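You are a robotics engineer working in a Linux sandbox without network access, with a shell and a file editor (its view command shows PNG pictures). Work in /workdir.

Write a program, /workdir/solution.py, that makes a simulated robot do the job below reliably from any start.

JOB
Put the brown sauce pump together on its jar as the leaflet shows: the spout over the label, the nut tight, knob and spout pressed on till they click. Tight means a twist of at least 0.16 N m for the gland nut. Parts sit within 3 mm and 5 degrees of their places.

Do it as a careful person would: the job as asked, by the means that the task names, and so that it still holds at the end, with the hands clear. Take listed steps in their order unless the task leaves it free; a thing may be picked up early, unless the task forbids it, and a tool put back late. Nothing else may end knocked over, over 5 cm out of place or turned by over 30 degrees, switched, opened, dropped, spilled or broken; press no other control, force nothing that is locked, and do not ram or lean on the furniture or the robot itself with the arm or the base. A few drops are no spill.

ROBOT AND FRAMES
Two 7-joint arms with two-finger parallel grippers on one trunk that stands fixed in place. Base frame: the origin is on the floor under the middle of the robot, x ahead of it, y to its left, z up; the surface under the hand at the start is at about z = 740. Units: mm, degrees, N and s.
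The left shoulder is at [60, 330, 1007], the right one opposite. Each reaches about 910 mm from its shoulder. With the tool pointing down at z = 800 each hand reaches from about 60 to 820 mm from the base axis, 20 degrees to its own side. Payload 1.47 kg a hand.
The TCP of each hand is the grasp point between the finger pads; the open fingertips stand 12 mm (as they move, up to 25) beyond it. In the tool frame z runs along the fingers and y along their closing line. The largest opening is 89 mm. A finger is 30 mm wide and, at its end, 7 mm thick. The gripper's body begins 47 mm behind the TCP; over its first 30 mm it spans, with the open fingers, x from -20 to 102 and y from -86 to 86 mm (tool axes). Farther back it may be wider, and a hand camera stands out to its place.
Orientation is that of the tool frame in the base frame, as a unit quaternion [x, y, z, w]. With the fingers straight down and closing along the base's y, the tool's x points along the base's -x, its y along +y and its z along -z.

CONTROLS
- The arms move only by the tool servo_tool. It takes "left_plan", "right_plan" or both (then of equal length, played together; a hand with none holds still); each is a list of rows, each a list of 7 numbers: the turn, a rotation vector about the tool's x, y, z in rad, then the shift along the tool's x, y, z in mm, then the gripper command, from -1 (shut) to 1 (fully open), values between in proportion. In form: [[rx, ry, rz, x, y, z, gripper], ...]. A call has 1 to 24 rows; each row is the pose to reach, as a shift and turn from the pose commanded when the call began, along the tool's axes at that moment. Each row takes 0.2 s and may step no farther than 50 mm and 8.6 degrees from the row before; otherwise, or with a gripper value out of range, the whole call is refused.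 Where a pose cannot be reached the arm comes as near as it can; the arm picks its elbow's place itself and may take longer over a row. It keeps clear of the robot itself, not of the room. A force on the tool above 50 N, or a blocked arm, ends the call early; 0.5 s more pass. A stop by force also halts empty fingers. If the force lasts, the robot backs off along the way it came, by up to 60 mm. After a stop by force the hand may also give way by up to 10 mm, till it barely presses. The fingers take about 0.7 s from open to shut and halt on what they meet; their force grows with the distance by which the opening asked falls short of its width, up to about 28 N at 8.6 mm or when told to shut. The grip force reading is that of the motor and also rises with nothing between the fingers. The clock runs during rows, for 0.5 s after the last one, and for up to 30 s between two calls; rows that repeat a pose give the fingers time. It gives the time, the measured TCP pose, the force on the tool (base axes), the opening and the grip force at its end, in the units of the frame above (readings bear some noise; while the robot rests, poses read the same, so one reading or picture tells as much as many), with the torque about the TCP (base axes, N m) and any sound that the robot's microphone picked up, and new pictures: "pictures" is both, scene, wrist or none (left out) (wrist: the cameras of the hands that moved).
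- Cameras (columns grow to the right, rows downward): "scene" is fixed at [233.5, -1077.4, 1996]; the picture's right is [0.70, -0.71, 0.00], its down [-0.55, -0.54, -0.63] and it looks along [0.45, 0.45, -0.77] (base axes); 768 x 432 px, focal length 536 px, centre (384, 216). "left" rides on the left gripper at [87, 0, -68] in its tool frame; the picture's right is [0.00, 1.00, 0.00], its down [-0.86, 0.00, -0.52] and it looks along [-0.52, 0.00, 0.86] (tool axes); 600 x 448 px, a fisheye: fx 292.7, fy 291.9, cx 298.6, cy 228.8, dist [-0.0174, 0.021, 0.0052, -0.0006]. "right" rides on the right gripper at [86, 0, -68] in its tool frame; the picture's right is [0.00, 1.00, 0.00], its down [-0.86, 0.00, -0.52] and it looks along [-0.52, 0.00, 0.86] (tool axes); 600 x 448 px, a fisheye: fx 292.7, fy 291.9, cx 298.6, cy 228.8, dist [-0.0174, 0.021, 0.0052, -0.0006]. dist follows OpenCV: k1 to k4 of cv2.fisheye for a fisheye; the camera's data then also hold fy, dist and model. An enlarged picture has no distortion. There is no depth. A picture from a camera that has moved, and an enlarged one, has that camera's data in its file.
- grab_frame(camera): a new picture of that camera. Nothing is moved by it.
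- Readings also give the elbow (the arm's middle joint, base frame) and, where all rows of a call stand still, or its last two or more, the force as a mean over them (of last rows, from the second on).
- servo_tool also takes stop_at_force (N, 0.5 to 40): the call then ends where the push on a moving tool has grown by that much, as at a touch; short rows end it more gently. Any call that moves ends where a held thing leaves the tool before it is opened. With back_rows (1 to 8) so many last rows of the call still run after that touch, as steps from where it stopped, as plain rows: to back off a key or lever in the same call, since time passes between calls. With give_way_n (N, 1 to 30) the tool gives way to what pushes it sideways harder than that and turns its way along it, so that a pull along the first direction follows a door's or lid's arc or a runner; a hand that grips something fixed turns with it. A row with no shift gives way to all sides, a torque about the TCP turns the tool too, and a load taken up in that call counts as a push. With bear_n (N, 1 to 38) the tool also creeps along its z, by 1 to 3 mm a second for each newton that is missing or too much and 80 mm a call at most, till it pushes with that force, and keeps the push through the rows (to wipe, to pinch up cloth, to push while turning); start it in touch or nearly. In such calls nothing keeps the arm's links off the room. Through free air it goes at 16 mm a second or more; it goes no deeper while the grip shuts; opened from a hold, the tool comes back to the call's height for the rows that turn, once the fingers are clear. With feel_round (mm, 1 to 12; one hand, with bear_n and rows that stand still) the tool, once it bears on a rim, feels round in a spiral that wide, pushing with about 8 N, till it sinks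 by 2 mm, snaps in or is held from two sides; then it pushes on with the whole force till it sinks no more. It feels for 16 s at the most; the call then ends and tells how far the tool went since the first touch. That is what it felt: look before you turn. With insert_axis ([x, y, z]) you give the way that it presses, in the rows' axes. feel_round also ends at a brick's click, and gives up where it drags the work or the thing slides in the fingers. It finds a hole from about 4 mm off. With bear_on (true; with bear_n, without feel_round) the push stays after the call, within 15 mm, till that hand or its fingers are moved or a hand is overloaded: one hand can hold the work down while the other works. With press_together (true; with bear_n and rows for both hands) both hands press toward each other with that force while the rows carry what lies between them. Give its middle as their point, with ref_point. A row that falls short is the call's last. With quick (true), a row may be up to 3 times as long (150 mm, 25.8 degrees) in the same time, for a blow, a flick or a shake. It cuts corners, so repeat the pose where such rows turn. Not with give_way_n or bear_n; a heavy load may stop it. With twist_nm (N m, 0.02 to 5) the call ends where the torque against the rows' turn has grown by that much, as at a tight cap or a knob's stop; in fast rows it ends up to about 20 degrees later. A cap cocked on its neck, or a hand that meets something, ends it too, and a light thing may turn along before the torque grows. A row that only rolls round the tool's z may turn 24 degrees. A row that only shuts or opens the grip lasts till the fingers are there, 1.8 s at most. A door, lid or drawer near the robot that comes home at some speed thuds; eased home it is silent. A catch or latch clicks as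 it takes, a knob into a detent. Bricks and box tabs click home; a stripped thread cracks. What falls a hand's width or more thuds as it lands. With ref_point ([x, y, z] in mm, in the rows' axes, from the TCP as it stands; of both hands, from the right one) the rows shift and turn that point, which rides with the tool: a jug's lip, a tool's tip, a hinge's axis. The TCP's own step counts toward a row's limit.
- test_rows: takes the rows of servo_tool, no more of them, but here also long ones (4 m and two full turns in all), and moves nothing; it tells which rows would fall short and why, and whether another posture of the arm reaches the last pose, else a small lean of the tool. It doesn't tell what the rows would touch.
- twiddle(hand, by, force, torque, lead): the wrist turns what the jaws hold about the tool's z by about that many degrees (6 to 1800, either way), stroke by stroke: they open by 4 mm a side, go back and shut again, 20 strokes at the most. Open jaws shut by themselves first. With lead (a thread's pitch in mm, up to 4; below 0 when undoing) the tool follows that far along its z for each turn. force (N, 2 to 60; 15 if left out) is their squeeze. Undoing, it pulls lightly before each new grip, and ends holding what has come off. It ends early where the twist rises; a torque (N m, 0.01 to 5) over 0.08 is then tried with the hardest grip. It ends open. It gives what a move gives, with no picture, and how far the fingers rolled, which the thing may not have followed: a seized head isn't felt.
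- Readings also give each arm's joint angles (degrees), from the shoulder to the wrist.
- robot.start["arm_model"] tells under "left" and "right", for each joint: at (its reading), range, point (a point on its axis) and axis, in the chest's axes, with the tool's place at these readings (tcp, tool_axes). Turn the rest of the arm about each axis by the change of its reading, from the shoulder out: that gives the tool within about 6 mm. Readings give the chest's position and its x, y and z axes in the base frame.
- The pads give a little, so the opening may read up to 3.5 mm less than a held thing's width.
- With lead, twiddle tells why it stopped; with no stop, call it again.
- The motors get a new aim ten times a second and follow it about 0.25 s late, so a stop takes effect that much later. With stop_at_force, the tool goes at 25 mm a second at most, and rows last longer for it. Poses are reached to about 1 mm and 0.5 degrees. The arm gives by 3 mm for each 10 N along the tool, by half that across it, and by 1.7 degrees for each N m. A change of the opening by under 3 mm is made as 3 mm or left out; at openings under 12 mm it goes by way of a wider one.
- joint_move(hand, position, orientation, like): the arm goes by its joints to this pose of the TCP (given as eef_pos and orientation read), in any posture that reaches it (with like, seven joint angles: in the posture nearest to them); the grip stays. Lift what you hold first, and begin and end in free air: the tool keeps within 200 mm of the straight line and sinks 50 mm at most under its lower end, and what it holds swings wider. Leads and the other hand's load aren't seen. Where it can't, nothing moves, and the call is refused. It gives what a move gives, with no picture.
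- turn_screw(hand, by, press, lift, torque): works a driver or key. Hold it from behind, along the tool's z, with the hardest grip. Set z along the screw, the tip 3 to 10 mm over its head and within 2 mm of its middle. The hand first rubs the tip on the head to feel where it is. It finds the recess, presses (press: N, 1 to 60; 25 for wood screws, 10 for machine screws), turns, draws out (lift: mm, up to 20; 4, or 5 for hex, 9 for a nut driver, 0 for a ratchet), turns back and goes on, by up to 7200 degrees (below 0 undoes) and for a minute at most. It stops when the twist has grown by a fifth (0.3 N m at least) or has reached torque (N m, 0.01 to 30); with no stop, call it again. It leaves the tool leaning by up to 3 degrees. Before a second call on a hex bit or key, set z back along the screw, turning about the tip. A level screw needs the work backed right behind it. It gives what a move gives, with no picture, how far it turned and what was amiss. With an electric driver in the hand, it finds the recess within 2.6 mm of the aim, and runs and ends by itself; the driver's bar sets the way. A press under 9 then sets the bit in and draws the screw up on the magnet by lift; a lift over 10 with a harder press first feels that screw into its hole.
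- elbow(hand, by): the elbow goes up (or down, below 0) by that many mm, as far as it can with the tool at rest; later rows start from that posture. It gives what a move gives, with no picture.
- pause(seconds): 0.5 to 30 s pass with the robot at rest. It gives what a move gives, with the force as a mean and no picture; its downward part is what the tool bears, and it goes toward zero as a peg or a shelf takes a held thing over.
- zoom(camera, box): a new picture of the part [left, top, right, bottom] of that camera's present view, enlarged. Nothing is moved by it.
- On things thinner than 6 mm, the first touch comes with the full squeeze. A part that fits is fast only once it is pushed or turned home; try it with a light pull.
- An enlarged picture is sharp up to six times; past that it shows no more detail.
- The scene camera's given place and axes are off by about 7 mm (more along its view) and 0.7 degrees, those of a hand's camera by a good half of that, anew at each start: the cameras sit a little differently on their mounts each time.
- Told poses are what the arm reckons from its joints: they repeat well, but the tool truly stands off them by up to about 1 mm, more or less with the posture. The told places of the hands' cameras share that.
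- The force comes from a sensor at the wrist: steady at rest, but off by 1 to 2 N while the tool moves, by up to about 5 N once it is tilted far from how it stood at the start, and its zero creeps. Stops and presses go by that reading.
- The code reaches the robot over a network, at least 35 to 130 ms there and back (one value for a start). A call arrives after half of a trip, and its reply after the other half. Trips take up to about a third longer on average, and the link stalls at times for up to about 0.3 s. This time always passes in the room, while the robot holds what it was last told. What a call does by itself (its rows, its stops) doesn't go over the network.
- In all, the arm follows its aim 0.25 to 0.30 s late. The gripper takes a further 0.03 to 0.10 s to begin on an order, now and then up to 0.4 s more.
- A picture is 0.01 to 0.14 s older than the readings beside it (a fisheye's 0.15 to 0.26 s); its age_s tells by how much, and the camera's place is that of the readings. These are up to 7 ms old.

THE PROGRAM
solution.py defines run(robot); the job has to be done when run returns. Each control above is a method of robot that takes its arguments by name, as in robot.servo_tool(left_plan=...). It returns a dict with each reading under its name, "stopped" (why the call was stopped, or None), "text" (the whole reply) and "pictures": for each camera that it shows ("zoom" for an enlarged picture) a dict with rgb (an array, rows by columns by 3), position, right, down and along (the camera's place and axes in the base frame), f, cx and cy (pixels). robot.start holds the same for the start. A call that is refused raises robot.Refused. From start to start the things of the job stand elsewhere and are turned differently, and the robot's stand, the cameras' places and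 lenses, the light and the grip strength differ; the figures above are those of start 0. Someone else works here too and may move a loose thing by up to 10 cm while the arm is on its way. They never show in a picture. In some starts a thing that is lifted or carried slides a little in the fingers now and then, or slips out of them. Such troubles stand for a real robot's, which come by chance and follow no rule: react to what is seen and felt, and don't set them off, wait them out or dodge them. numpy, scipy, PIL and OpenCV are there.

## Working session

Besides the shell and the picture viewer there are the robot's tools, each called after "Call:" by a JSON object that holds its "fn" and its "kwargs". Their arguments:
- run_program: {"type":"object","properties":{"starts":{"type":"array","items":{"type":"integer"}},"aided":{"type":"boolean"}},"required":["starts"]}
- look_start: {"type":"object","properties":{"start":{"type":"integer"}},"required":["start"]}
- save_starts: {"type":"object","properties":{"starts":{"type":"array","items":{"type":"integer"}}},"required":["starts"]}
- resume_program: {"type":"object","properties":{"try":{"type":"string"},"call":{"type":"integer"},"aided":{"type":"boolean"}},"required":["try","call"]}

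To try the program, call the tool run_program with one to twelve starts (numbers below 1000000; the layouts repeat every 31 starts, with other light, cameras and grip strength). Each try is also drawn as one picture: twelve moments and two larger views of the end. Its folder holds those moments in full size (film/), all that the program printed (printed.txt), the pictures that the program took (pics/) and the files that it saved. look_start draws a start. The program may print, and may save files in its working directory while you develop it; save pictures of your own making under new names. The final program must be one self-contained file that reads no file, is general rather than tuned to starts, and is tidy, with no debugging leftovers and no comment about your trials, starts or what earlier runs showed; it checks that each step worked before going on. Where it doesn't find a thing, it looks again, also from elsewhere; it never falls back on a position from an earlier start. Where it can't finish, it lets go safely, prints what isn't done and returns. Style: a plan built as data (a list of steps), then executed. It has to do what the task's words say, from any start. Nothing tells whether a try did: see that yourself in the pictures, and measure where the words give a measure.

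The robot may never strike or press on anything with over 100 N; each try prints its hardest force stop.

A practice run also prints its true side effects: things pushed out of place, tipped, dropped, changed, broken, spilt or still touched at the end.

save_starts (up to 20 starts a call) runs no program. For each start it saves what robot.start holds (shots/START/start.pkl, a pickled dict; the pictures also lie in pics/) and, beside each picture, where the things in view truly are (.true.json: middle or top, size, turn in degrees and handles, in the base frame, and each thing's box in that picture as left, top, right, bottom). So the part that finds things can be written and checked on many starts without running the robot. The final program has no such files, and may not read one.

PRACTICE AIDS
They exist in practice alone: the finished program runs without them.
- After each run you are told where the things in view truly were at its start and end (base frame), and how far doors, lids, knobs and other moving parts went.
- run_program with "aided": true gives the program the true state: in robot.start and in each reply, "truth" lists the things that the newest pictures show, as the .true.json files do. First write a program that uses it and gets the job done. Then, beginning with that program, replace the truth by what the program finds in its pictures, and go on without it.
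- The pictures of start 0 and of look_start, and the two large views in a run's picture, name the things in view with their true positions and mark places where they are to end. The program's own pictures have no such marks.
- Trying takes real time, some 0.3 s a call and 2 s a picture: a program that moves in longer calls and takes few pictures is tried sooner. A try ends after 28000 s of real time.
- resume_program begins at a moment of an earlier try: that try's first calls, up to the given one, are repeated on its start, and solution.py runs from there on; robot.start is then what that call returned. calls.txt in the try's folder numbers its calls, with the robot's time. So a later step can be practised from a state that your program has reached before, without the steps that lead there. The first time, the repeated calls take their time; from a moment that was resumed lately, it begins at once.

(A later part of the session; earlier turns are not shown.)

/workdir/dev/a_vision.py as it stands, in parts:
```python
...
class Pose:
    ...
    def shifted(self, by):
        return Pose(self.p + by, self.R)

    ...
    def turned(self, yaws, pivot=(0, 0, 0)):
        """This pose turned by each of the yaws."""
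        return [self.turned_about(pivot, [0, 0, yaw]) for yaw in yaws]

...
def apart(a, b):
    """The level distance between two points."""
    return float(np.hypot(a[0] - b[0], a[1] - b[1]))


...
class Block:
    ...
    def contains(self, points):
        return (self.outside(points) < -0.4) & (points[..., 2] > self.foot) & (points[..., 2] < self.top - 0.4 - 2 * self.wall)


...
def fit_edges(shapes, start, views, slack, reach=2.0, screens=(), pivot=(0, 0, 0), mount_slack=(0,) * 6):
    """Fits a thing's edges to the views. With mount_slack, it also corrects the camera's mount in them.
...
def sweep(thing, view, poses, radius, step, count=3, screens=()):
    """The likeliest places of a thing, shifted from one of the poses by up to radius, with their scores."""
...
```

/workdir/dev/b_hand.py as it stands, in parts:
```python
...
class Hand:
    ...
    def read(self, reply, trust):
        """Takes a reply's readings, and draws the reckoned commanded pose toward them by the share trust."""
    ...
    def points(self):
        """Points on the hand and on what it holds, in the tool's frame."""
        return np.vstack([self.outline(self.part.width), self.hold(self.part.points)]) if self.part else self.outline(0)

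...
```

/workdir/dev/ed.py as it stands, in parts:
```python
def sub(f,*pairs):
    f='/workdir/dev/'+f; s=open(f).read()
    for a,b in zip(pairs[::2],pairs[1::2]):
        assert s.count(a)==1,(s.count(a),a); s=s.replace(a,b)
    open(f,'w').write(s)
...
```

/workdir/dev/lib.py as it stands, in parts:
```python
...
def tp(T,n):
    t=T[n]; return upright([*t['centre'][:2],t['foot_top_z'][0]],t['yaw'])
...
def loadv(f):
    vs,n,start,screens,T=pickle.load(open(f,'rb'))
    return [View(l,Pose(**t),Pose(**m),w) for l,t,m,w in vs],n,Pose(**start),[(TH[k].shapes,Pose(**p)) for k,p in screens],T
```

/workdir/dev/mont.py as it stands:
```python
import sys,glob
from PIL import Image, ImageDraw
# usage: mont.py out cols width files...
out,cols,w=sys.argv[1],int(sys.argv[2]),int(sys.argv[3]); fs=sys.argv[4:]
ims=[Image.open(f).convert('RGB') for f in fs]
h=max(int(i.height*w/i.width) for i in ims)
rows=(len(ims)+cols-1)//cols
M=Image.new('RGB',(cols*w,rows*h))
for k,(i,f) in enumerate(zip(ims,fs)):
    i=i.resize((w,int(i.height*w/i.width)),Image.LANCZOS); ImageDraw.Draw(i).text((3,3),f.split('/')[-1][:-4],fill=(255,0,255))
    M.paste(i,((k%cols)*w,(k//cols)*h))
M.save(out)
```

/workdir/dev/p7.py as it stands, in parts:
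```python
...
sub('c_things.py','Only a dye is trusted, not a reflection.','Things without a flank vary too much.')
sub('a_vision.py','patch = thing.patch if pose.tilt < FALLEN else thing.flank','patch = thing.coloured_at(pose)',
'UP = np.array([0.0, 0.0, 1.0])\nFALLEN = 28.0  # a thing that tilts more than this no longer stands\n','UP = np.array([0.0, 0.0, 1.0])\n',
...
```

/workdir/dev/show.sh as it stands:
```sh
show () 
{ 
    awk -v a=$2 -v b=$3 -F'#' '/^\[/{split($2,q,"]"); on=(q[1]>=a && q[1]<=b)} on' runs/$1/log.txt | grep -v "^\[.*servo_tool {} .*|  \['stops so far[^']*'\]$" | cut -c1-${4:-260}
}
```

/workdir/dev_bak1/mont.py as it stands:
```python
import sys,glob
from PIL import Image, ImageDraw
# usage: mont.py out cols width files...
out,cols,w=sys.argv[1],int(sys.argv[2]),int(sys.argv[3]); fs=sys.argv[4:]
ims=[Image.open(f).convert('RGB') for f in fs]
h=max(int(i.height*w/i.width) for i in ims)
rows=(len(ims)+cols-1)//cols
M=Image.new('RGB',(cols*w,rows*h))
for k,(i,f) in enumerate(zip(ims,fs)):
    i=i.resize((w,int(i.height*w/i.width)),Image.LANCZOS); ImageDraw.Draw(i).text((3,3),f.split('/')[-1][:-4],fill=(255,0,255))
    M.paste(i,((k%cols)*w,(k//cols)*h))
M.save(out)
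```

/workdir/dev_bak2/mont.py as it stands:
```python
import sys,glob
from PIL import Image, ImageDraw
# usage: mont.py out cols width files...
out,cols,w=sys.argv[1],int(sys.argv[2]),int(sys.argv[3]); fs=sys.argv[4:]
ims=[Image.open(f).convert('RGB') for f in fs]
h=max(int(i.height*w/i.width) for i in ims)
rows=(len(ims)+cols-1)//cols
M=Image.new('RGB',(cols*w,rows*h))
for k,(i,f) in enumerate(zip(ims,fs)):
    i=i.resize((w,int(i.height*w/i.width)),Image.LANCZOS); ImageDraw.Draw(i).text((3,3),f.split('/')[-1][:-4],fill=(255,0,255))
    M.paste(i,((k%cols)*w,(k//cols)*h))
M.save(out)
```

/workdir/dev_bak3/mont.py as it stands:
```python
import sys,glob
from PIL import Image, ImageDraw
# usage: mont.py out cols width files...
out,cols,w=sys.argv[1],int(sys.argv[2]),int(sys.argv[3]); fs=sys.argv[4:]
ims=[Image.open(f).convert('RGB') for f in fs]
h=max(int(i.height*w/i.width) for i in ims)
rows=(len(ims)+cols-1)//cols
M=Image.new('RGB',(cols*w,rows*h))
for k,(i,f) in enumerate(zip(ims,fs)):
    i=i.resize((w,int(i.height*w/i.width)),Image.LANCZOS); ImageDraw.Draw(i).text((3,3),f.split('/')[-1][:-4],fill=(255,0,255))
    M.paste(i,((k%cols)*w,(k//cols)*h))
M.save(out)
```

Call:
{"fn": "resume_program", "kwargs": {"try": "036_start64", "call": 184}}

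```text
start 64: the program ran to its end; ended at 340 s after 30 calls; force stops 0; side effects: none; picture: runs/040_start64/film.png
truly, at the start (base frame, mm): brown sauce jar middle [648.0, 131.0, 787.0], turned 171.0 degrees; sauce pump lid middle [674.0, 333.0, 774.0], turned -91.0 degrees; barrel seal middle [521.0, -121.0, 765.0], turned -87.0 degrees; pump barrel middle [502.0, 480.0, 797.0], turned 62.0 degrees; valve ball middle [538.0, 306.0, 774.0], turned -91.0 degrees; pump spring middle [628.0, -241.0, 790.0], turned -87.0 degrees; pump plunger middle [718.0, -236.0, 795.0], turned -87.0 degrees; rod guide middle [525.0, -191.0, 768.0], turned -87.0 degrees; gland nut middle [597.0, -137.0, 780.0], turned -87.0 degrees; plunger knob middle [534.0, -259.0, 774.0], turned -87.0 degrees; pump spout middle [685.0, -127.0, 784.0], turned -87.0 degrees; blue peg board middle [625.0, -186.0, 761.0], turned -87.0 degrees; blue drying board middle [629.0, 354.0, 754.0], turned -91.0 degrees
truly, at the end (base frame, mm): brown sauce jar middle [395.0, 35.0, 787.0], turned -90.0 degrees; sauce pump lid middle [396.0, 36.0, 841.0], turned -90.0 degrees; barrel seal middle [343.0, -94.0, 745.0], turned 5.0 degrees; pump barrel middle [502.0, 480.0, 797.0], turned 62.0 degrees; valve ball middle [538.0, 306.0, 774.0], turned -91.0 degrees; pump spring middle [628.0, -241.0, 790.0], turned -87.0 degrees; pump plunger middle [718.0, -236.0, 795.0], turned -87.0 degrees; rod guide middle [525.0, -191.0, 768.0], turned -87.0 degrees; gland nut middle [597.0, -137.0, 780.0], turned -87.0 degrees; plunger knob middle [534.0, -259.0, 774.0], turned -87.0 degrees; pump spout middle [685.0, -127.0, 784.0], turned -87.0 degrees; blue peg board middle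 [625.0, -186.0, 761.0], turned -87.0 degrees; blue drying board middle [629.0, 354.0, 754.0], turned -91.0 degrees
[(771.6, -0.3, 39.7, None), (771.6, -0.2, 34.0, None), (771.8, 0.1, 28.4, None), (771.9, 0.3, 22.4, None), (772.0, 3.4, 16.7, None)]
[(771.6, -0.3, 52.9, None)]
[(771.6, -0.2, 40.0, None), (771.6, 0.5, 34.3, None), (771.8, -0.4, 28.9, None), (772.1, 0.7, 20.8, None), (771.9, 0.0, 16.7, None)]
[(771.9, -0.1, 53.2, None)]
[(771.9, 0.0, 40.0, None), (772.0, 0.3, 34.3, None), (772.0, 0.3, 28.9, None), (772.0, -0.3, 22.7, None), (772.0, 3.0, 16.5, None)]
[(771.2, -0.1, 52.9, None)]
[(771.2, -0.2, 39.7, None), (771.4, -0.2, 34.3, None), (771.5, -0.1, 26.7, None), (771.7, 0.6, 22.4, None), (772.0, 0.8, 16.5, None)]
[(772.0, -0.3, 52.9, None)]
[(772.0, -0.4, 39.7, None), (772.1, -0.3, 34.3, None), (771.5, -0.1, 29.7, None), (771.8, 1.4, 21.6, None), (771.9, 0.2, 16.5, None)]
[(771.9, -0.5, 52.9, None)]
```

Call:
{"fn": "resume_program", "kwargs": {"try": "036_start62", "call": 195}}

```text
start 62: the program ran to its end; ended at 339 s after 30 calls; force stops 0; side effects: none; picture: runs/041_start62/film.png
truly, at the start (base frame, mm): brown sauce jar middle [571.0, 136.0, 787.0], turned 135.0 degrees; sauce pump lid middle [646.0, 371.0, 774.0], turned -92.0 degrees; barrel seal middle [467.0, -86.0, 765.0], turned -76.0 degrees; pump barrel middle [447.0, 404.0, 797.0], turned 165.0 degrees; valve ball middle [511.0, 345.0, 774.0], turned -92.0 degrees; pump spring middle [594.0, -183.0, 790.0], turned -76.0 degrees; pump plunger middle [682.0, -161.0, 795.0], turned -76.0 degrees; rod guide middle [484.0, -154.0, 768.0], turned -76.0 degrees; gland nut middle [545.0, -87.0, 780.0], turned -76.0 degrees; plunger knob middle [505.0,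 -219.0, 774.0], turned -76.0 degrees; pump spout middle [630.0, -61.0, 784.0], turned -76.0 degrees; blue drying board middle [602.0, 393.0, 754.0], turned -92.0 degrees
truly, at the end (base frame, mm): brown sauce jar middle [395.0, 46.0, 787.0], turned -90.0 degrees; sauce pump lid middle [395.0, 46.0, 841.0], turned -90.0 degrees; barrel seal middle [341.0, -155.0, 745.0], turned 25.0 degrees; pump barrel middle [447.0, 404.0, 797.0], turned 165.0 degrees; valve ball middle [511.0, 345.0, 774.0], turned -92.0 degrees; pump spring middle [594.0, -183.0, 790.0], turned -76.0 degrees; pump plunger middle [682.0, -161.0, 795.0], turned -76.0 degrees; rod guide middle [484.0, -154.0, 768.0], turned -76.0 degrees; gland nut middle [545.0, -87.0, 780.0], turned -76.0 degrees; plunger knob middle [505.0, -219.0, 774.0], turned -76.0 degrees; pump spout middle [630.0, -61.0, 784.0], turned -76.0 degrees; blue peg board middle [581.0, -130.0, 761.0], turned -76.0 degrees; blue drying board middle [602.0, 393.0, 754.0], turned -92.0 degrees
[(772.3, 0.5, 39.5, None), (772.4, 0.4, 34.4, None), (771.8, 1.7, 28.8, None), (771.8, 0.8, 22.4, None), (772.2, 0.5, 16.5, None)]
[(772.2, 0.4, 52.9, None)]
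[(772.2, 0.5, 39.5, None), (772.3, 0.8, 33.9, None), (772.6, 0.6, 28.0, None), (771.8, 1.6, 22.1, None), (772.2, 1.9, 16.5, None)]
[(772.2, 0.6, 52.9, None)]
[(772.3, 0.4, 39.5, None), (772.4, 1.4, 34.4, None), (772.7, 2.0, 28.3, None), (771.8, 0.9, 22.4, None), (771.8, 0.5, 16.5, None)]
[(771.8, 0.5, 52.9, None)]
[(771.8, 0.4, 39.5, None), (771.9, 0.6, 34.4, None), (772.1, 1.0, 28.3, None), (772.3, 0.8, 23.2, None), (772.4, 0.8, 16.5, None)]
[(772.4, 0.1, 52.9, None)]
[(772.4, 0.1, 39.5, None), (771.3, 0.3, 34.7, None), (771.8, 0.3, 28.0, None), (772.0, 0.3, 22.1, None), (771.9, 0.3, 16.5, None)]
[(771.9, 0.2, 52.9, None)]
```

```bash
cd /workdir && grep -E "#79[2-9]\]" runs/036_start15/log.txt | cut -c1-400; grep -h -o "| .*\[.*\]$" runs/03[3-6]_*/log.txt | sed -e 's/[0-9.-]\+/N/g' | cut -c1-260 | sort | uniq -c | sort -rn | head -30
```

```text
[993 #792]      . servo_tool {} p [589.5, -214.5, 790.7] F [0.0, 0.3, -0.5] Tz 0.02 w 25.6 |  ['stops so far: 1, the hardest at 66 N']
[993 #792]    open_to 0 -> w 25.6 sq 28.1 p [ 589.5 -214.5  790.7] F [ 0.   0.3 -0.5]
[993 #792]    close_on right rod guide w 25.6 yaw -91 lean 28 reach 141 err [ 0.2 -0.1 -0.2] F [ 0.   0.3 -0.5] J [ 56.  43. -41. 100.   2.  56. -69.]
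[995 #793]      . servo_tool {} p [589.5, -214.4, 821.3] F [0.2, 0.1, -0.6] Tz 0.0 w 25.6 |  ['stops so far: 1, the hardest at 66 N']
[1000 #794]      . servo_tool {} p [442.5, -158.2, 880.7] F [0.2, 0.0, -0.5] Tz 0.0 w 25.6 |  ['stops so far: 1, the hardest at 66 N']
[1004 #795]      . servo_tool {} p [372.3, -127.4, 816.0] F [-1.2, -2.8, 16.0] Tz 0.18 w 25.6 |  ['stops so far: 1, the hardest at 66 N']
[1009 #796]      . servo_tool {} p [368.0, -126.6, 880.5] F [0.1, 0.4, -0.5] Tz 0.01 w 25.6 |  ['stops so far: 1, the hardest at 66 N']
[1009 #796] Traceback (most recent call last):
[1009 #797]   WORLD guide [589.0, -218.0] z[760.0, 776.0] yaw -91.0 tilt 0 -> [368.0, -105.0] z[857.0, 886.0] yaw -90.0 tilt 74
[1013 #799] == slide the guide down the rod
    668 |  ['stops so far: N, the hardest at N N']
    143 |  []
     36 |  ['heard: thud']
     32 |  ['heard: snap']
     18 | the twist at the wrist rose to the torque asked for ['fingers rolled: N', 'strokes: N', 'stopped: the twist at the wrist rose to the torque asked for']
     18 | stopped in row N (right hand): the torque grew by the amount asked; the commanded pose is now the measured one []
     17 | stopped in row N (right hand): the force on the tool changed by as much as was asked; the commanded pose now l ['stops so far: N, the hardest at N N']
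      7 |  ['left hand out of reach, approached as far as the arm can: row N (row N: the arm would meet the other arm; short by N mm and N degrees)']
      6 | stopped in row N (right hand): the held thing left the tool; the commanded pose is now the measured one []
      4 |  ['heard: snap', 'stops so far: N, the hardest at N N']
      3 | stopped in row N (right hand): the held thing left the tool; the commanded pose is now the measured one ['heard: thud']
      3 | stopped in row N (right hand): the force on the tool changed by as much as was asked; the commanded pose now  ['stops so far: N, the hardest at N N']
      3 | stopped in row N (left hand): the force on the tool changed by as much as was asked; the commanded pose now li ['stops so far: N, the hardest at N N']
      3 |  ["left hand out of reach, approached as far as the arm can: row N (row N: the arm would meet the robot's body; short by N mm and N degrees)"]
      2 | the twist at the wrist rose to the torque asked for ['stops so far: N, the hardest at N N', 'fingers rolled: N', 'strokes: N', 'stopped: the twist at the wrist rose to the torque asked for']
      2 | stopped in row N (right hand): the torque grew by the amount asked; the commanded pose is now the measured one ['stops so far: N, the hardest at N N']
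      2 | stopped in row N (left hand): the held thing left the tool; the commanded pose is now the measured one ['heard: thud']
      2 |  ['left hand out of reach, approached as far as the arm can: row N (row N: the arm would meet the other arm; short by N mm and N degrees)', 'stops so far: N, the hardest at N N']
      2 |  ['heard: thud', 'stops so far: N, the hardest at N N']
      2 |  ["right hand out of reach, approached as far as the arm can: row N (row N: the arm would meet the robot's body; short by N mm and N degrees)"]
      1 | stopped in row N (right hand): the held thing left the tool; the commanded pose is now the measured one ['stops so far: N, the hardest at N N']
      1 | stopped in row N (right hand): the force on the tool passed its limit at N N (the readings are from after the ['stops so far: N, the hardest at N N']
      1 | stopped in row N (left hand): the force on the tool passed its limit at N N (the readings are from after the ['stops so far: N, the hardest at N N']
      1 | stopped in row N (left hand): the force on the tool passed its limit at N N (the readings are from after the  ['stops so far: N, the hardest at N N']
      1 |  ['heard: thud, thud, thud']
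```

```bash
cd /workdir && . dev/show.sh; grep -n "== lay the lid\|SETBACK\|FLIPPED" runs/036_start15/log.txt | head -8; show 036_start15 40 130 | grep -v "touch" | cut -c1-210 | head -50; show 036_start15 40 130 | grep touch | head -8
```

```text
46:[157 #99] == lay the lid on the jar
79:[360 #304] !! SETBACK the lid does not go in
81:[364 #307] == lay the lid on the jar
119:[536 #497] !! SETBACK the lid does not go in
124:[557 #507] == lay the lid on the jar
152:[674 #573] !! FLIPPED seal
177:[777 #637] !! SETBACK the left arm was stopped: stopped in row 7 (left hand): the force on the tool passed its limit at 66 N (the readings are from after the stop); the commanded pose is now the measured one
[62 #47]    v4 true_camera guide sup 0.96 n 605 p [ 589.1 -218.   760. ] yaw -0.0 d [ 0.4 -0.1  0. ] [0. 0. 0.] TRUE [589.0, -218.0] z[760.0, 776.0] yaw -91.0 tilt 0
[62 #48] == stand the jar ready
[71 #52]    v5 recognise jar sup 0.57 n 268 p [678.3  32.9 740.8] yaw 8.8 d [0.  0.2 0.8] [0.  0.  0.8] TRUE [678.0, 33.0] z[740.0, 835.0] yaw 9.0 tilt 0
[71 #52]    v5 recognise jar sup 0.49 n 227 p [680.1  29.3 739.5] yaw 8.8 d [ 0.3  1.2 -0.5] [0.  0.  0.8] TRUE [678.0, 33.0] z[740.0, 835.0] yaw 9.0 tilt 0
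[80 #56]    v6 recognise jar sup 0.82 n 180 p [678.7  33.2 739.3] yaw -172.0 d [ 0.3  0.3 -1.5] [ 0.   0.  -0.7] TRUE [678.0, 33.0] z[740.0, 835.0] yaw 9.0 tilt 0
[80 #56]    v6 recognise jar sup 0.64 n 181 p [678.2  37.2 738.9] yaw -171.9 d [ 1.4 -0.2 -1.9] [ 0.   0.  -0.7] TRUE [678.0, 33.0] z[740.0, 835.0] yaw 9.0 tilt 0
[88 #60]    open_to 0 -> w 5.2 sq 27.4 p [628.7  26.2 828.8] F [-0.6 -1.   0.9]
[88 #60]    close_on left jar w 5.2 yaw 98 lean 0 reach 72 err [-0.4 -0.  -0.5] F [-0.6 -1.   0.9] J [ 58.  52. -46.  78.  38.  66. -73.]
[101 #63]    let_go foot [395.9  36.2 740.2] F [ 1.7  0.9 -3. ]
[102 #64]    open_to 28 -> w 28.0 sq 0.0 p [395.7 -14.6 829.7] F [ 0.3 -0.2  0.5]
[103 #65]    slide_jar [array([536.7,  33.9, 740.4]), array([395.,  35., 740.])] [np.float64(81.23612870050405)]
[112 #67]      . joint_move {'hand': 'left', 'position': [380.0, 400.0, 1050.0]} p [380.0, 399.7, 1050.4] F [-0.1, -0.1, 0.6] Tz 0.0 w 28.0 |  []
[117 #70]    v7 recognise jar sup 0.92 n 227 p [396.2  35.6 741.3] yaw -90.2 d [0.3 0.9 1.1] [0.  0.  0.1] TRUE [396.0, 36.0] z[740.0, 835.0] yaw 90.0 tilt 0
[117 #70]    v7 recognise jar sup 0.63 n 227 p [391.5  35.6 741.2] yaw -90.2 d [ 0.  -0.6  1. ] [0.  0.  0.1] TRUE [396.0, 36.0] z[740.0, 835.0] yaw 90.0 tilt 0
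[120 #73]    shows_label False
[122 #76]    v8 recognise jar sup 0.92 n 227 p [396.3  35.6 741. ] yaw -90.2 d [ 0.1  0.1 -0.3] [0. 0. 0.] TRUE [396.0, 36.0] z[740.0, 835.0] yaw 90.0 tilt 0
[122 #76]    v8 recognise jar sup 0.61 n 227 p [402.6  35.6 740.8] yaw -90.2 d [ 0.4 -0.  -0.5] [ 0.  0. -0.] TRUE [396.0, 36.0] z[740.0, 835.0] yaw 90.0 tilt 0
[125 #79]    v9 recognise jar sup 0.94 n 211 p [396.4  35.5 741.1] yaw -90.1 d [ 0.  -0.1  0.1] [0.  0.  0.1] TRUE [396.0, 36.0] z[740.0, 835.0] yaw 90.0 tilt 0
[125 #79]    v9 recognise jar sup 0.61 n 205 p [402.5  35.4 740.8] yaw -90.1 d [ 0.1 -0.3 -0.2] [0. 0. 0.] TRUE [396.0, 36.0] z[740.0, 835.0] yaw 90.0 tilt 0
[133 #85]    open_to 0 -> w 4.8 sq 27.2 p [396.3  85.5 831. ] F [-0.2 -0.2  0.4]
[133 #85]    close_on right jar w 4.8 yaw -0 lean 0 reach 182 err [-0.1 -0.  -0.1] F [-0.2 -0.2  0.4] J [  35.   23.   17.  112.  -10.   46. -122.]
[142 #87]    let_go foot [396.5  35.  740.9] F [1.1 0.2 0.6]
[143 #88]    open_to 28 -> w 28.0 sq 0.0 p [395.2 -14.5 831.3] F [0.3 0.  0.2]
[145 #89]    slide_jar [array([395.,  35., 740.])] [np.float64(180.18171679404526), np.float64(-179.81828320595474)]
[151 #92]    v10 recognise jar sup 0.85 n 227 p [395.9  34.8 740.7] yaw 90.8 d [-0.6 -0.2 -0.2] [ 0.  -0.   0.1] TRUE [395.0, 35.0] z[740.0, 835.0] yaw -89.0 tilt 0
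[151 #92]    v10 recognise jar sup 0.65 n 226 p [391.4  34.9 741.2] yaw 90.8 d [ 0.9 -0.1  0.3] [-0.  -0.   0.1] TRUE [395.0, 35.0] z[740.0, 835.0] yaw -89.0 tilt 0
[154 #95]    shows_label True
[157 #98]    v11 recognise jar sup 0.94 n 227 p [394.6  35.1 741. ] yaw -89.3 d [0.2 0.4 0.4] [ 0.   0.  -0.1] TRUE [395.0, 35.0] z[740.0, 835.0] yaw -89.0 tilt 0
[157 #98]    v11 recognise jar sup 0.72 n 227 p [394.3  39.7 741.4] yaw -89.1 d [-1.5  0.4  0.7] [0.  0.  0.1] TRUE [395.0, 35.0] z[740.0, 835.0] yaw -89.0 tilt 0
[157 #99]   WORLD jar [678.0, 33.0] z[740.0, 835.0] yaw 9.0 tilt 0 -> [395.0, 35.0] z[740.0, 835.0] yaw -89.0 tilt 0
[157 #99] == lay the lid on the jar
[165 #103]    v12 recognise lid sup 0.85 n 485 p [720.1 315.8 760.2] yaw -75.2 d [-0.4 -0.4  0.2] [ 0.   0.  -0.2] TRUE [720.0, 316.0] z[760.0, 788.0] yaw -75.0 tilt 0
[165 #103]    v12 recognise lid sup 0.37 n 485 p [720.7 313.4 760.5] yaw -78.4 d [-1.2  1.7  0.5] [0.  0.  2.6] TRUE [720.0, 316.0] z[760.0, 788.0] yaw -75.0 tilt 0
[176 #113]    open_to 0 -> w 39.2 sq 27.8 p [741.4 321.8 798.5] F [ 0.7 -0.5  0.4]
[176 #113]    close_on left lid w 39.2 yaw 24 lean 0 reach 38 err [ 0.1  0.4 -0.1] F [ 0.7 -0.5  0.4] J [  10.   54.  -16.   65.   14.   62. -162.]
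[194 #119]    v13 see_held lid sup 0.86 n 405 p [21.5  3.7 38.6] yaw 99.6 d [-0.4  0.2  0.3] [ 0.  -0.8 -0.3] TRUE [395.0, 146.0] z[879.0, 909.0] yaw -89.0 tilt 1
[195 #121]    v14 recognise jar sup 0.72 n 176 p [394.7  35.3 739.7] yaw -89.8 d [ 0.2 -1.3 -1.4] [ 0.   0.  -0.5] TRUE [395.0, 35.0] z[740.0, 835.0] yaw -89.0 tilt 0
[195 #121]    v14 recognise jar sup 0.82 n 146 p [394.7  39.6 739.6] yaw -89.8 d [ 0.1 -3.  -1.4] [0.  0.  1.6] TRUE [395.0, 35.0] z[740.0, 835.0] yaw -89.0 tilt 0
[202 #125]      . touch [416.9, 39.7, 873.7] F [0.1, -0.3, -1.4] 
[205 #128]      . touch [416.0, 39.7, 873.7] F [0.2, -0.4, -1.4] 
```

```bash
cd /workdir && python3 dev/mont.py /tmp/m.png 3 600 runs/036_start15/v014_jar_recognise.jpg runs/036_start15/v013_lid_see_held.jpg $(ls runs/036_start62/v01[0-3]_jar_recognise.jpg | tail -1); for d in runs/03[3-6]_*; do grep -A3 "see_held lid" $d/log.txt | grep "recognise jar" | head -2 | awk '{printf "%s/%s(%s %s) ", $7,$9,$12,$13} END {print ""}' | tr -d '\n'; echo " $d"; done
```

```text
0.86/226(45.9 740.1]) 0.71/226(45.9 740.)  runs/033_start0
0.93/137(36.1 739.4]) 0.87/135(40.2 739.4])  runs/033_start2
0.88/134(36.2 740.1]) 0.83/137(40.4 740.1])  runs/033_start4
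0.80/189(36.4 739.6]) 0.67/187(41. 740.1])  runs/033_start5
0.76/190(106.3 739.9]) 0.64/195(111. 740.5])  runs/034_start1
0.97/142(36.3 739.4]) 0.38/227(27. 739.4])  runs/034_start3
0.75/139(86.8 739.2]) 0.21/145(87.8 739.1])  runs/034_start6
0.83/168(45.9 739.8]) 0.70/161(46.5 740.5])  runs/034_start7
0.80/193(36.7 739.4]) 0.68/169(37.2 740.)  runs/034_start8
0.99/141(35. 739.3]) 0.93/139(39.2 739.4])  runs/034_start9
0.73/170(35.4 739.1]) 0.74/152(39.7 739.2])  runs/035_start15
0.75/185(35.5 740.8]) 0.74/185(35.6 741.)  runs/035_start17
0.82/137(36. 739.5]) 0.80/134(40.2 739.5])  runs/035_start33
0.79/183(36.2 740.2]) 0.80/177(36.7 740.8])  runs/035_start38
0.74/187(46.5 740.2]) 0.65/186(46.7 741.1])  runs/035_start43
0.83/144(45.6 739.8]) 0.79/140(49.8 739.8])  runs/035_start62
0.85/182(96. 740.1]) 0.57/192(96.1 740.2])  runs/035_start63
0.83/141(35.6 741.) 0.27/229(19.2 741.)  runs/035_start64
0.83/155(34.6 739.9]) 0.76/143(35.3 740.8])  runs/035_start65
0.86/138(34.9 740.2]) 0.78/137(38.9 740.1])  runs/035_start66
0.74/167(35. 740.1]) 0.70/164(39.4 740.1])  runs/035_start67
0.87/139(76. 740.) 0.34/212(62.3 740.)  runs/035_start68
0.72/176(35.3 739.7]) 0.82/146(39.6 739.6])  runs/036_start15
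0.77/180(46.3 740.) 0.73/154(46.9 740.8])  runs/036_start62
0.92/143(35.9 740.4]) 0.87/140(40.3 740.3])  runs/036_start64
0.88/142(35.9 740.1]) 0.82/137(40. 740.1])  runs/036_start65
0.73/166(35.9 740.4]) 0.70/162(40.3 740.4])  runs/036_start67
```

View /tmp/m.png

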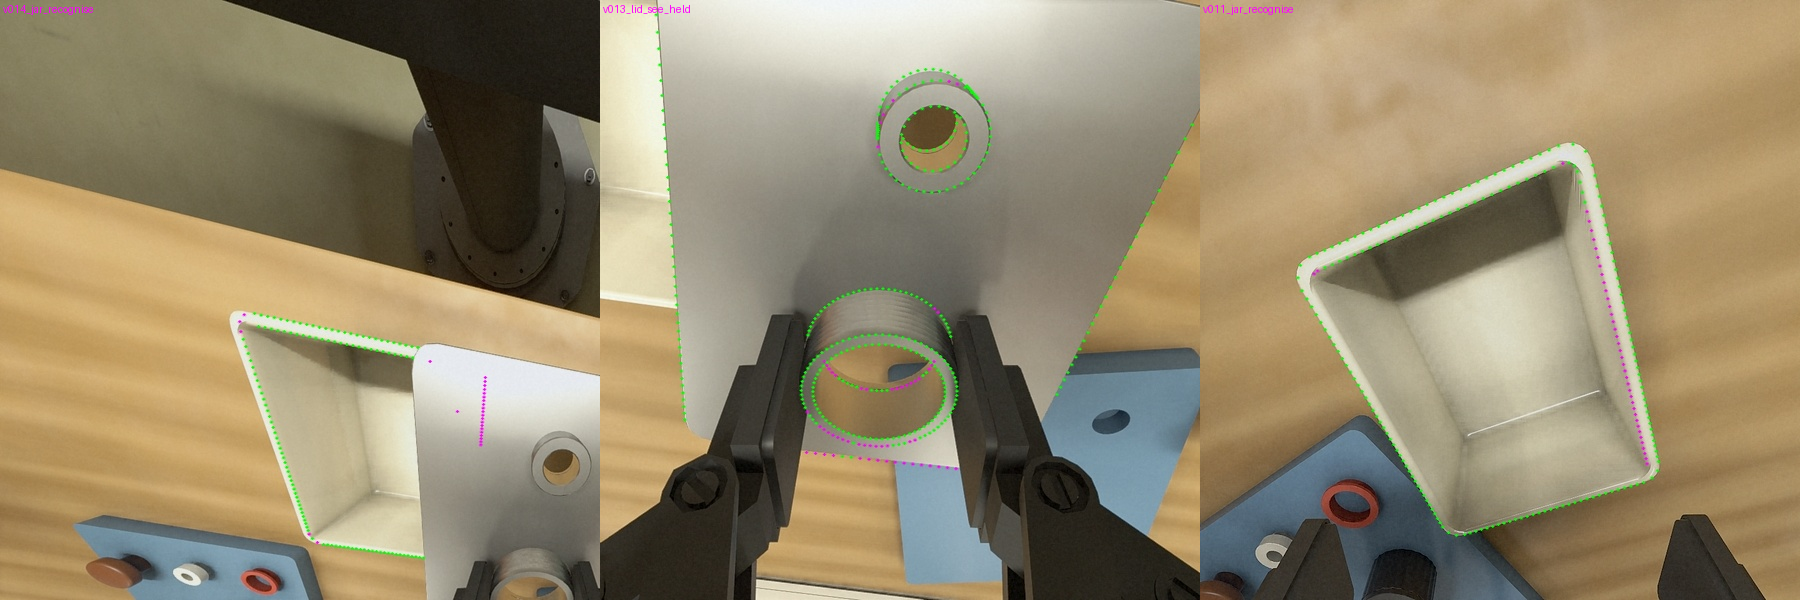

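```bash
cd /workdir && ls runs/*/v*_jar_recognise.pkl | cut -d/ -f2 | uniq -c | tr '\n' ' '; echo; cat dev/lib.py; cat dev/ed.py; nproc
```

```text
     11 020_start0       6 022_start0       2 025_start1       6 025_start2       4 025_start3       6 025_start5       8 026_start1       6 026_start10       4 026_start11       6 026_start12       4 026_start13       4 026_start14       4 026_start19       6 026_start4       6 026_start6       6 026_start7       4 026_start8       4 026_start9       6 028_start15       6 028_start16       7 028_start17       4 028_start18       6 028_start31       6 028_start32       5 028_start33       4 028_start34       6 028_start35       6 028_start37       6 028_start38       6 028_start43 
import pickle,glob,time,sys
for f in ('a_vision','c_things','dbg'): exec(open(f'/workdir/dev/{f}.py').read())
np.set_printoptions(suppress=True,precision=2,linewidth=170)
def kept(f,m):
    lens,tool,w=pickle.load(open(f,'rb'))[:3]; return View(lens,Pose(**tool),m,w)
def tp(T,n):
    t=T[n]; return upright([*t['centre'][:2],t['foot_top_z'][0]],t['yaw'])
ALL=[JAR,LID,SEAL,BARREL,BALL,SPRING,PLUNGER,GUIDE,NUT,KNOB,SPOUT,PEG_BOARD,DRYING_BOARD]
TH=dict(zip('jar lid seal barrel ball spring plunger guide nut knob spout peg drying'.split(),ALL))
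def loadv(f):
    vs,n,start,screens,T=pickle.load(open(f,'rb'))
    return [View(l,Pose(**t),Pose(**m),w) for l,t,m,w in vs],n,Pose(**start),[(TH[k].shapes,Pose(**p)) for k,p in screens],T
def sub(f,*pairs):
    f='/workdir/dev/'+f; s=open(f).read()
    for a,b in zip(pairs[::2],pairs[1::2]):
        assert s.count(a)==1,(s.count(a),a); s=s.replace(a,b)
    open(f,'w').write(s)
def between(f,a,b,new):
    f='/workdir/dev/'+f; s=open(f).read(); assert s.count(a)==1,(s.count(a),a)
    i=s.index(a); j=s.index(b,i); open(f,'w').write(s[:i]+new+s[j:])
2
```

```bash
cd /workdir/dev && python3 - <<'E'
from ed import *
sub('a_vision.py',"(points[..., 2] > self.foot) & (points[..., 2] < self.top","(points[..., 2] > self.foot - 3) & (points[..., 2] < self.top")
E
cat > q9.py <<'E'
exec(open('/workdir/dev/lib.py').read())
rng=np.random.default_rng(0)
bad=[0,0,0];N=0
for f in sorted(glob.glob('/workdir/runs/02[68]*/v*_jar_recognise.pkl')):
    views,n,start,screens,T=loadv(f)
    if 'jar' not in T: continue
    if len(sys.argv)>1 and not screens: continue
    v=views[0]; true=tp(T,'jar'); guess=start.shifted([*rng.uniform(-8,8,2),0])
    rs=sweep(JAR,v,guess.turned(np.arange(-8,9,2)),20,1.5,2,screens)
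    fits=[fit_edges(JAR.shapes,p,[v],[2,2,1,0,0,2],2.2,screens) for _,p in rs]
    print(f[14:-18],bool(screens),' | '.join(f'sw {s:.2f} sup {ft.support:.2f} n {ft.count} err {apart(ft.pose.p,true.p):.1f}' for (s,_),ft in zip(rs,fits)))
E
python3 q9.py 1
```

```text
026_start10/v012 True sw 0.54 sup 0.95 n 184 err 0.0 | sw 0.32 sup 0.56 n 227 err 4.8
026_start11/v010 True sw 0.43 sup 0.87 n 136 err 0.3 | sw 0.31 sup 0.83 n 133 err 4.4
026_start12/v013 True sw 0.50 sup 0.88 n 142 err 1.1 | sw 0.42 sup 0.85 n 136 err 4.8
026_start13/v010 True sw 0.51 sup 0.91 n 137 err 0.4 | sw 0.37 sup 0.87 n 134 err 4.6
026_start14/v010 True sw 0.61 sup 0.69 n 225 err 0.5 | sw 0.41 sup 0.62 n 185 err 5.1
026_start19/v010 True sw 0.37 sup 0.69 n 153 err 4.9 | sw 0.35 sup 0.98 n 133 err 0.8
026_start4/v012 True sw 0.37 sup 0.91 n 136 err 0.6 | sw 0.32 sup 0.85 n 132 err 4.5
026_start6/v012 True sw 0.53 sup 0.87 n 184 err 0.7 | sw 0.29 sup 0.51 n 227 err 4.2
026_start7/v012 True sw 0.55 sup 0.83 n 184 err 0.2 | sw 0.32 sup 0.68 n 162 err 4.7
026_start8/v010 True sw 0.47 sup 0.79 n 164 err 1.3 | sw 0.26 sup 0.73 n 142 err 3.5
026_start9/v010 True sw 0.37 sup 0.99 n 141 err 0.7 | sw 0.29 sup 0.93 n 139 err 5.2
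028_start15/v012 True sw 0.47 sup 0.74 n 172 err 0.5 | sw 0.30 sup 0.75 n 158 err 4.4
028_start16/v012 True sw 0.52 sup 0.79 n 178 err 0.3 | sw 0.30 sup 0.35 n 204 err 16.6
028_start17/v013 True sw 0.55 sup 0.85 n 183 err 0.3 | sw 0.41 sup 0.83 n 137 err 4.4
028_start18/v010 True sw 0.49 sup 0.92 n 184 err 1.2 | sw 0.28 sup 0.70 n 184 err 5.4
028_start31/v012 True sw 0.55 sup 0.89 n 184 err 0.7 | sw 0.37 sup 0.74 n 184 err 4.7
028_start32/v012 True sw 0.48 sup 0.76 n 180 err 0.4 | sw 0.28 sup 0.72 n 177 err 4.1
028_start34/v010 True sw 0.53 sup 0.92 n 184 err 0.5 | sw 0.29 sup 0.52 n 184 err 6.7
028_start35/v012 True sw 0.51 sup 0.99 n 140 err 0.5 | sw 0.33 sup 0.93 n 137 err 4.1
028_start37/v012 True sw 0.51 sup 0.79 n 169 err 0.3 | sw 0.26 sup 0.61 n 184 err 4.3
028_start38/v013 True sw 0.46 sup 0.85 n 179 err 0.4 | sw 0.29 sup 0.74 n 179 err 4.9
028_start43/v012 True sw 0.52 sup 0.79 n 184 err 0.9 | sw 0.30 sup 0.68 n 185 err 5.0
```

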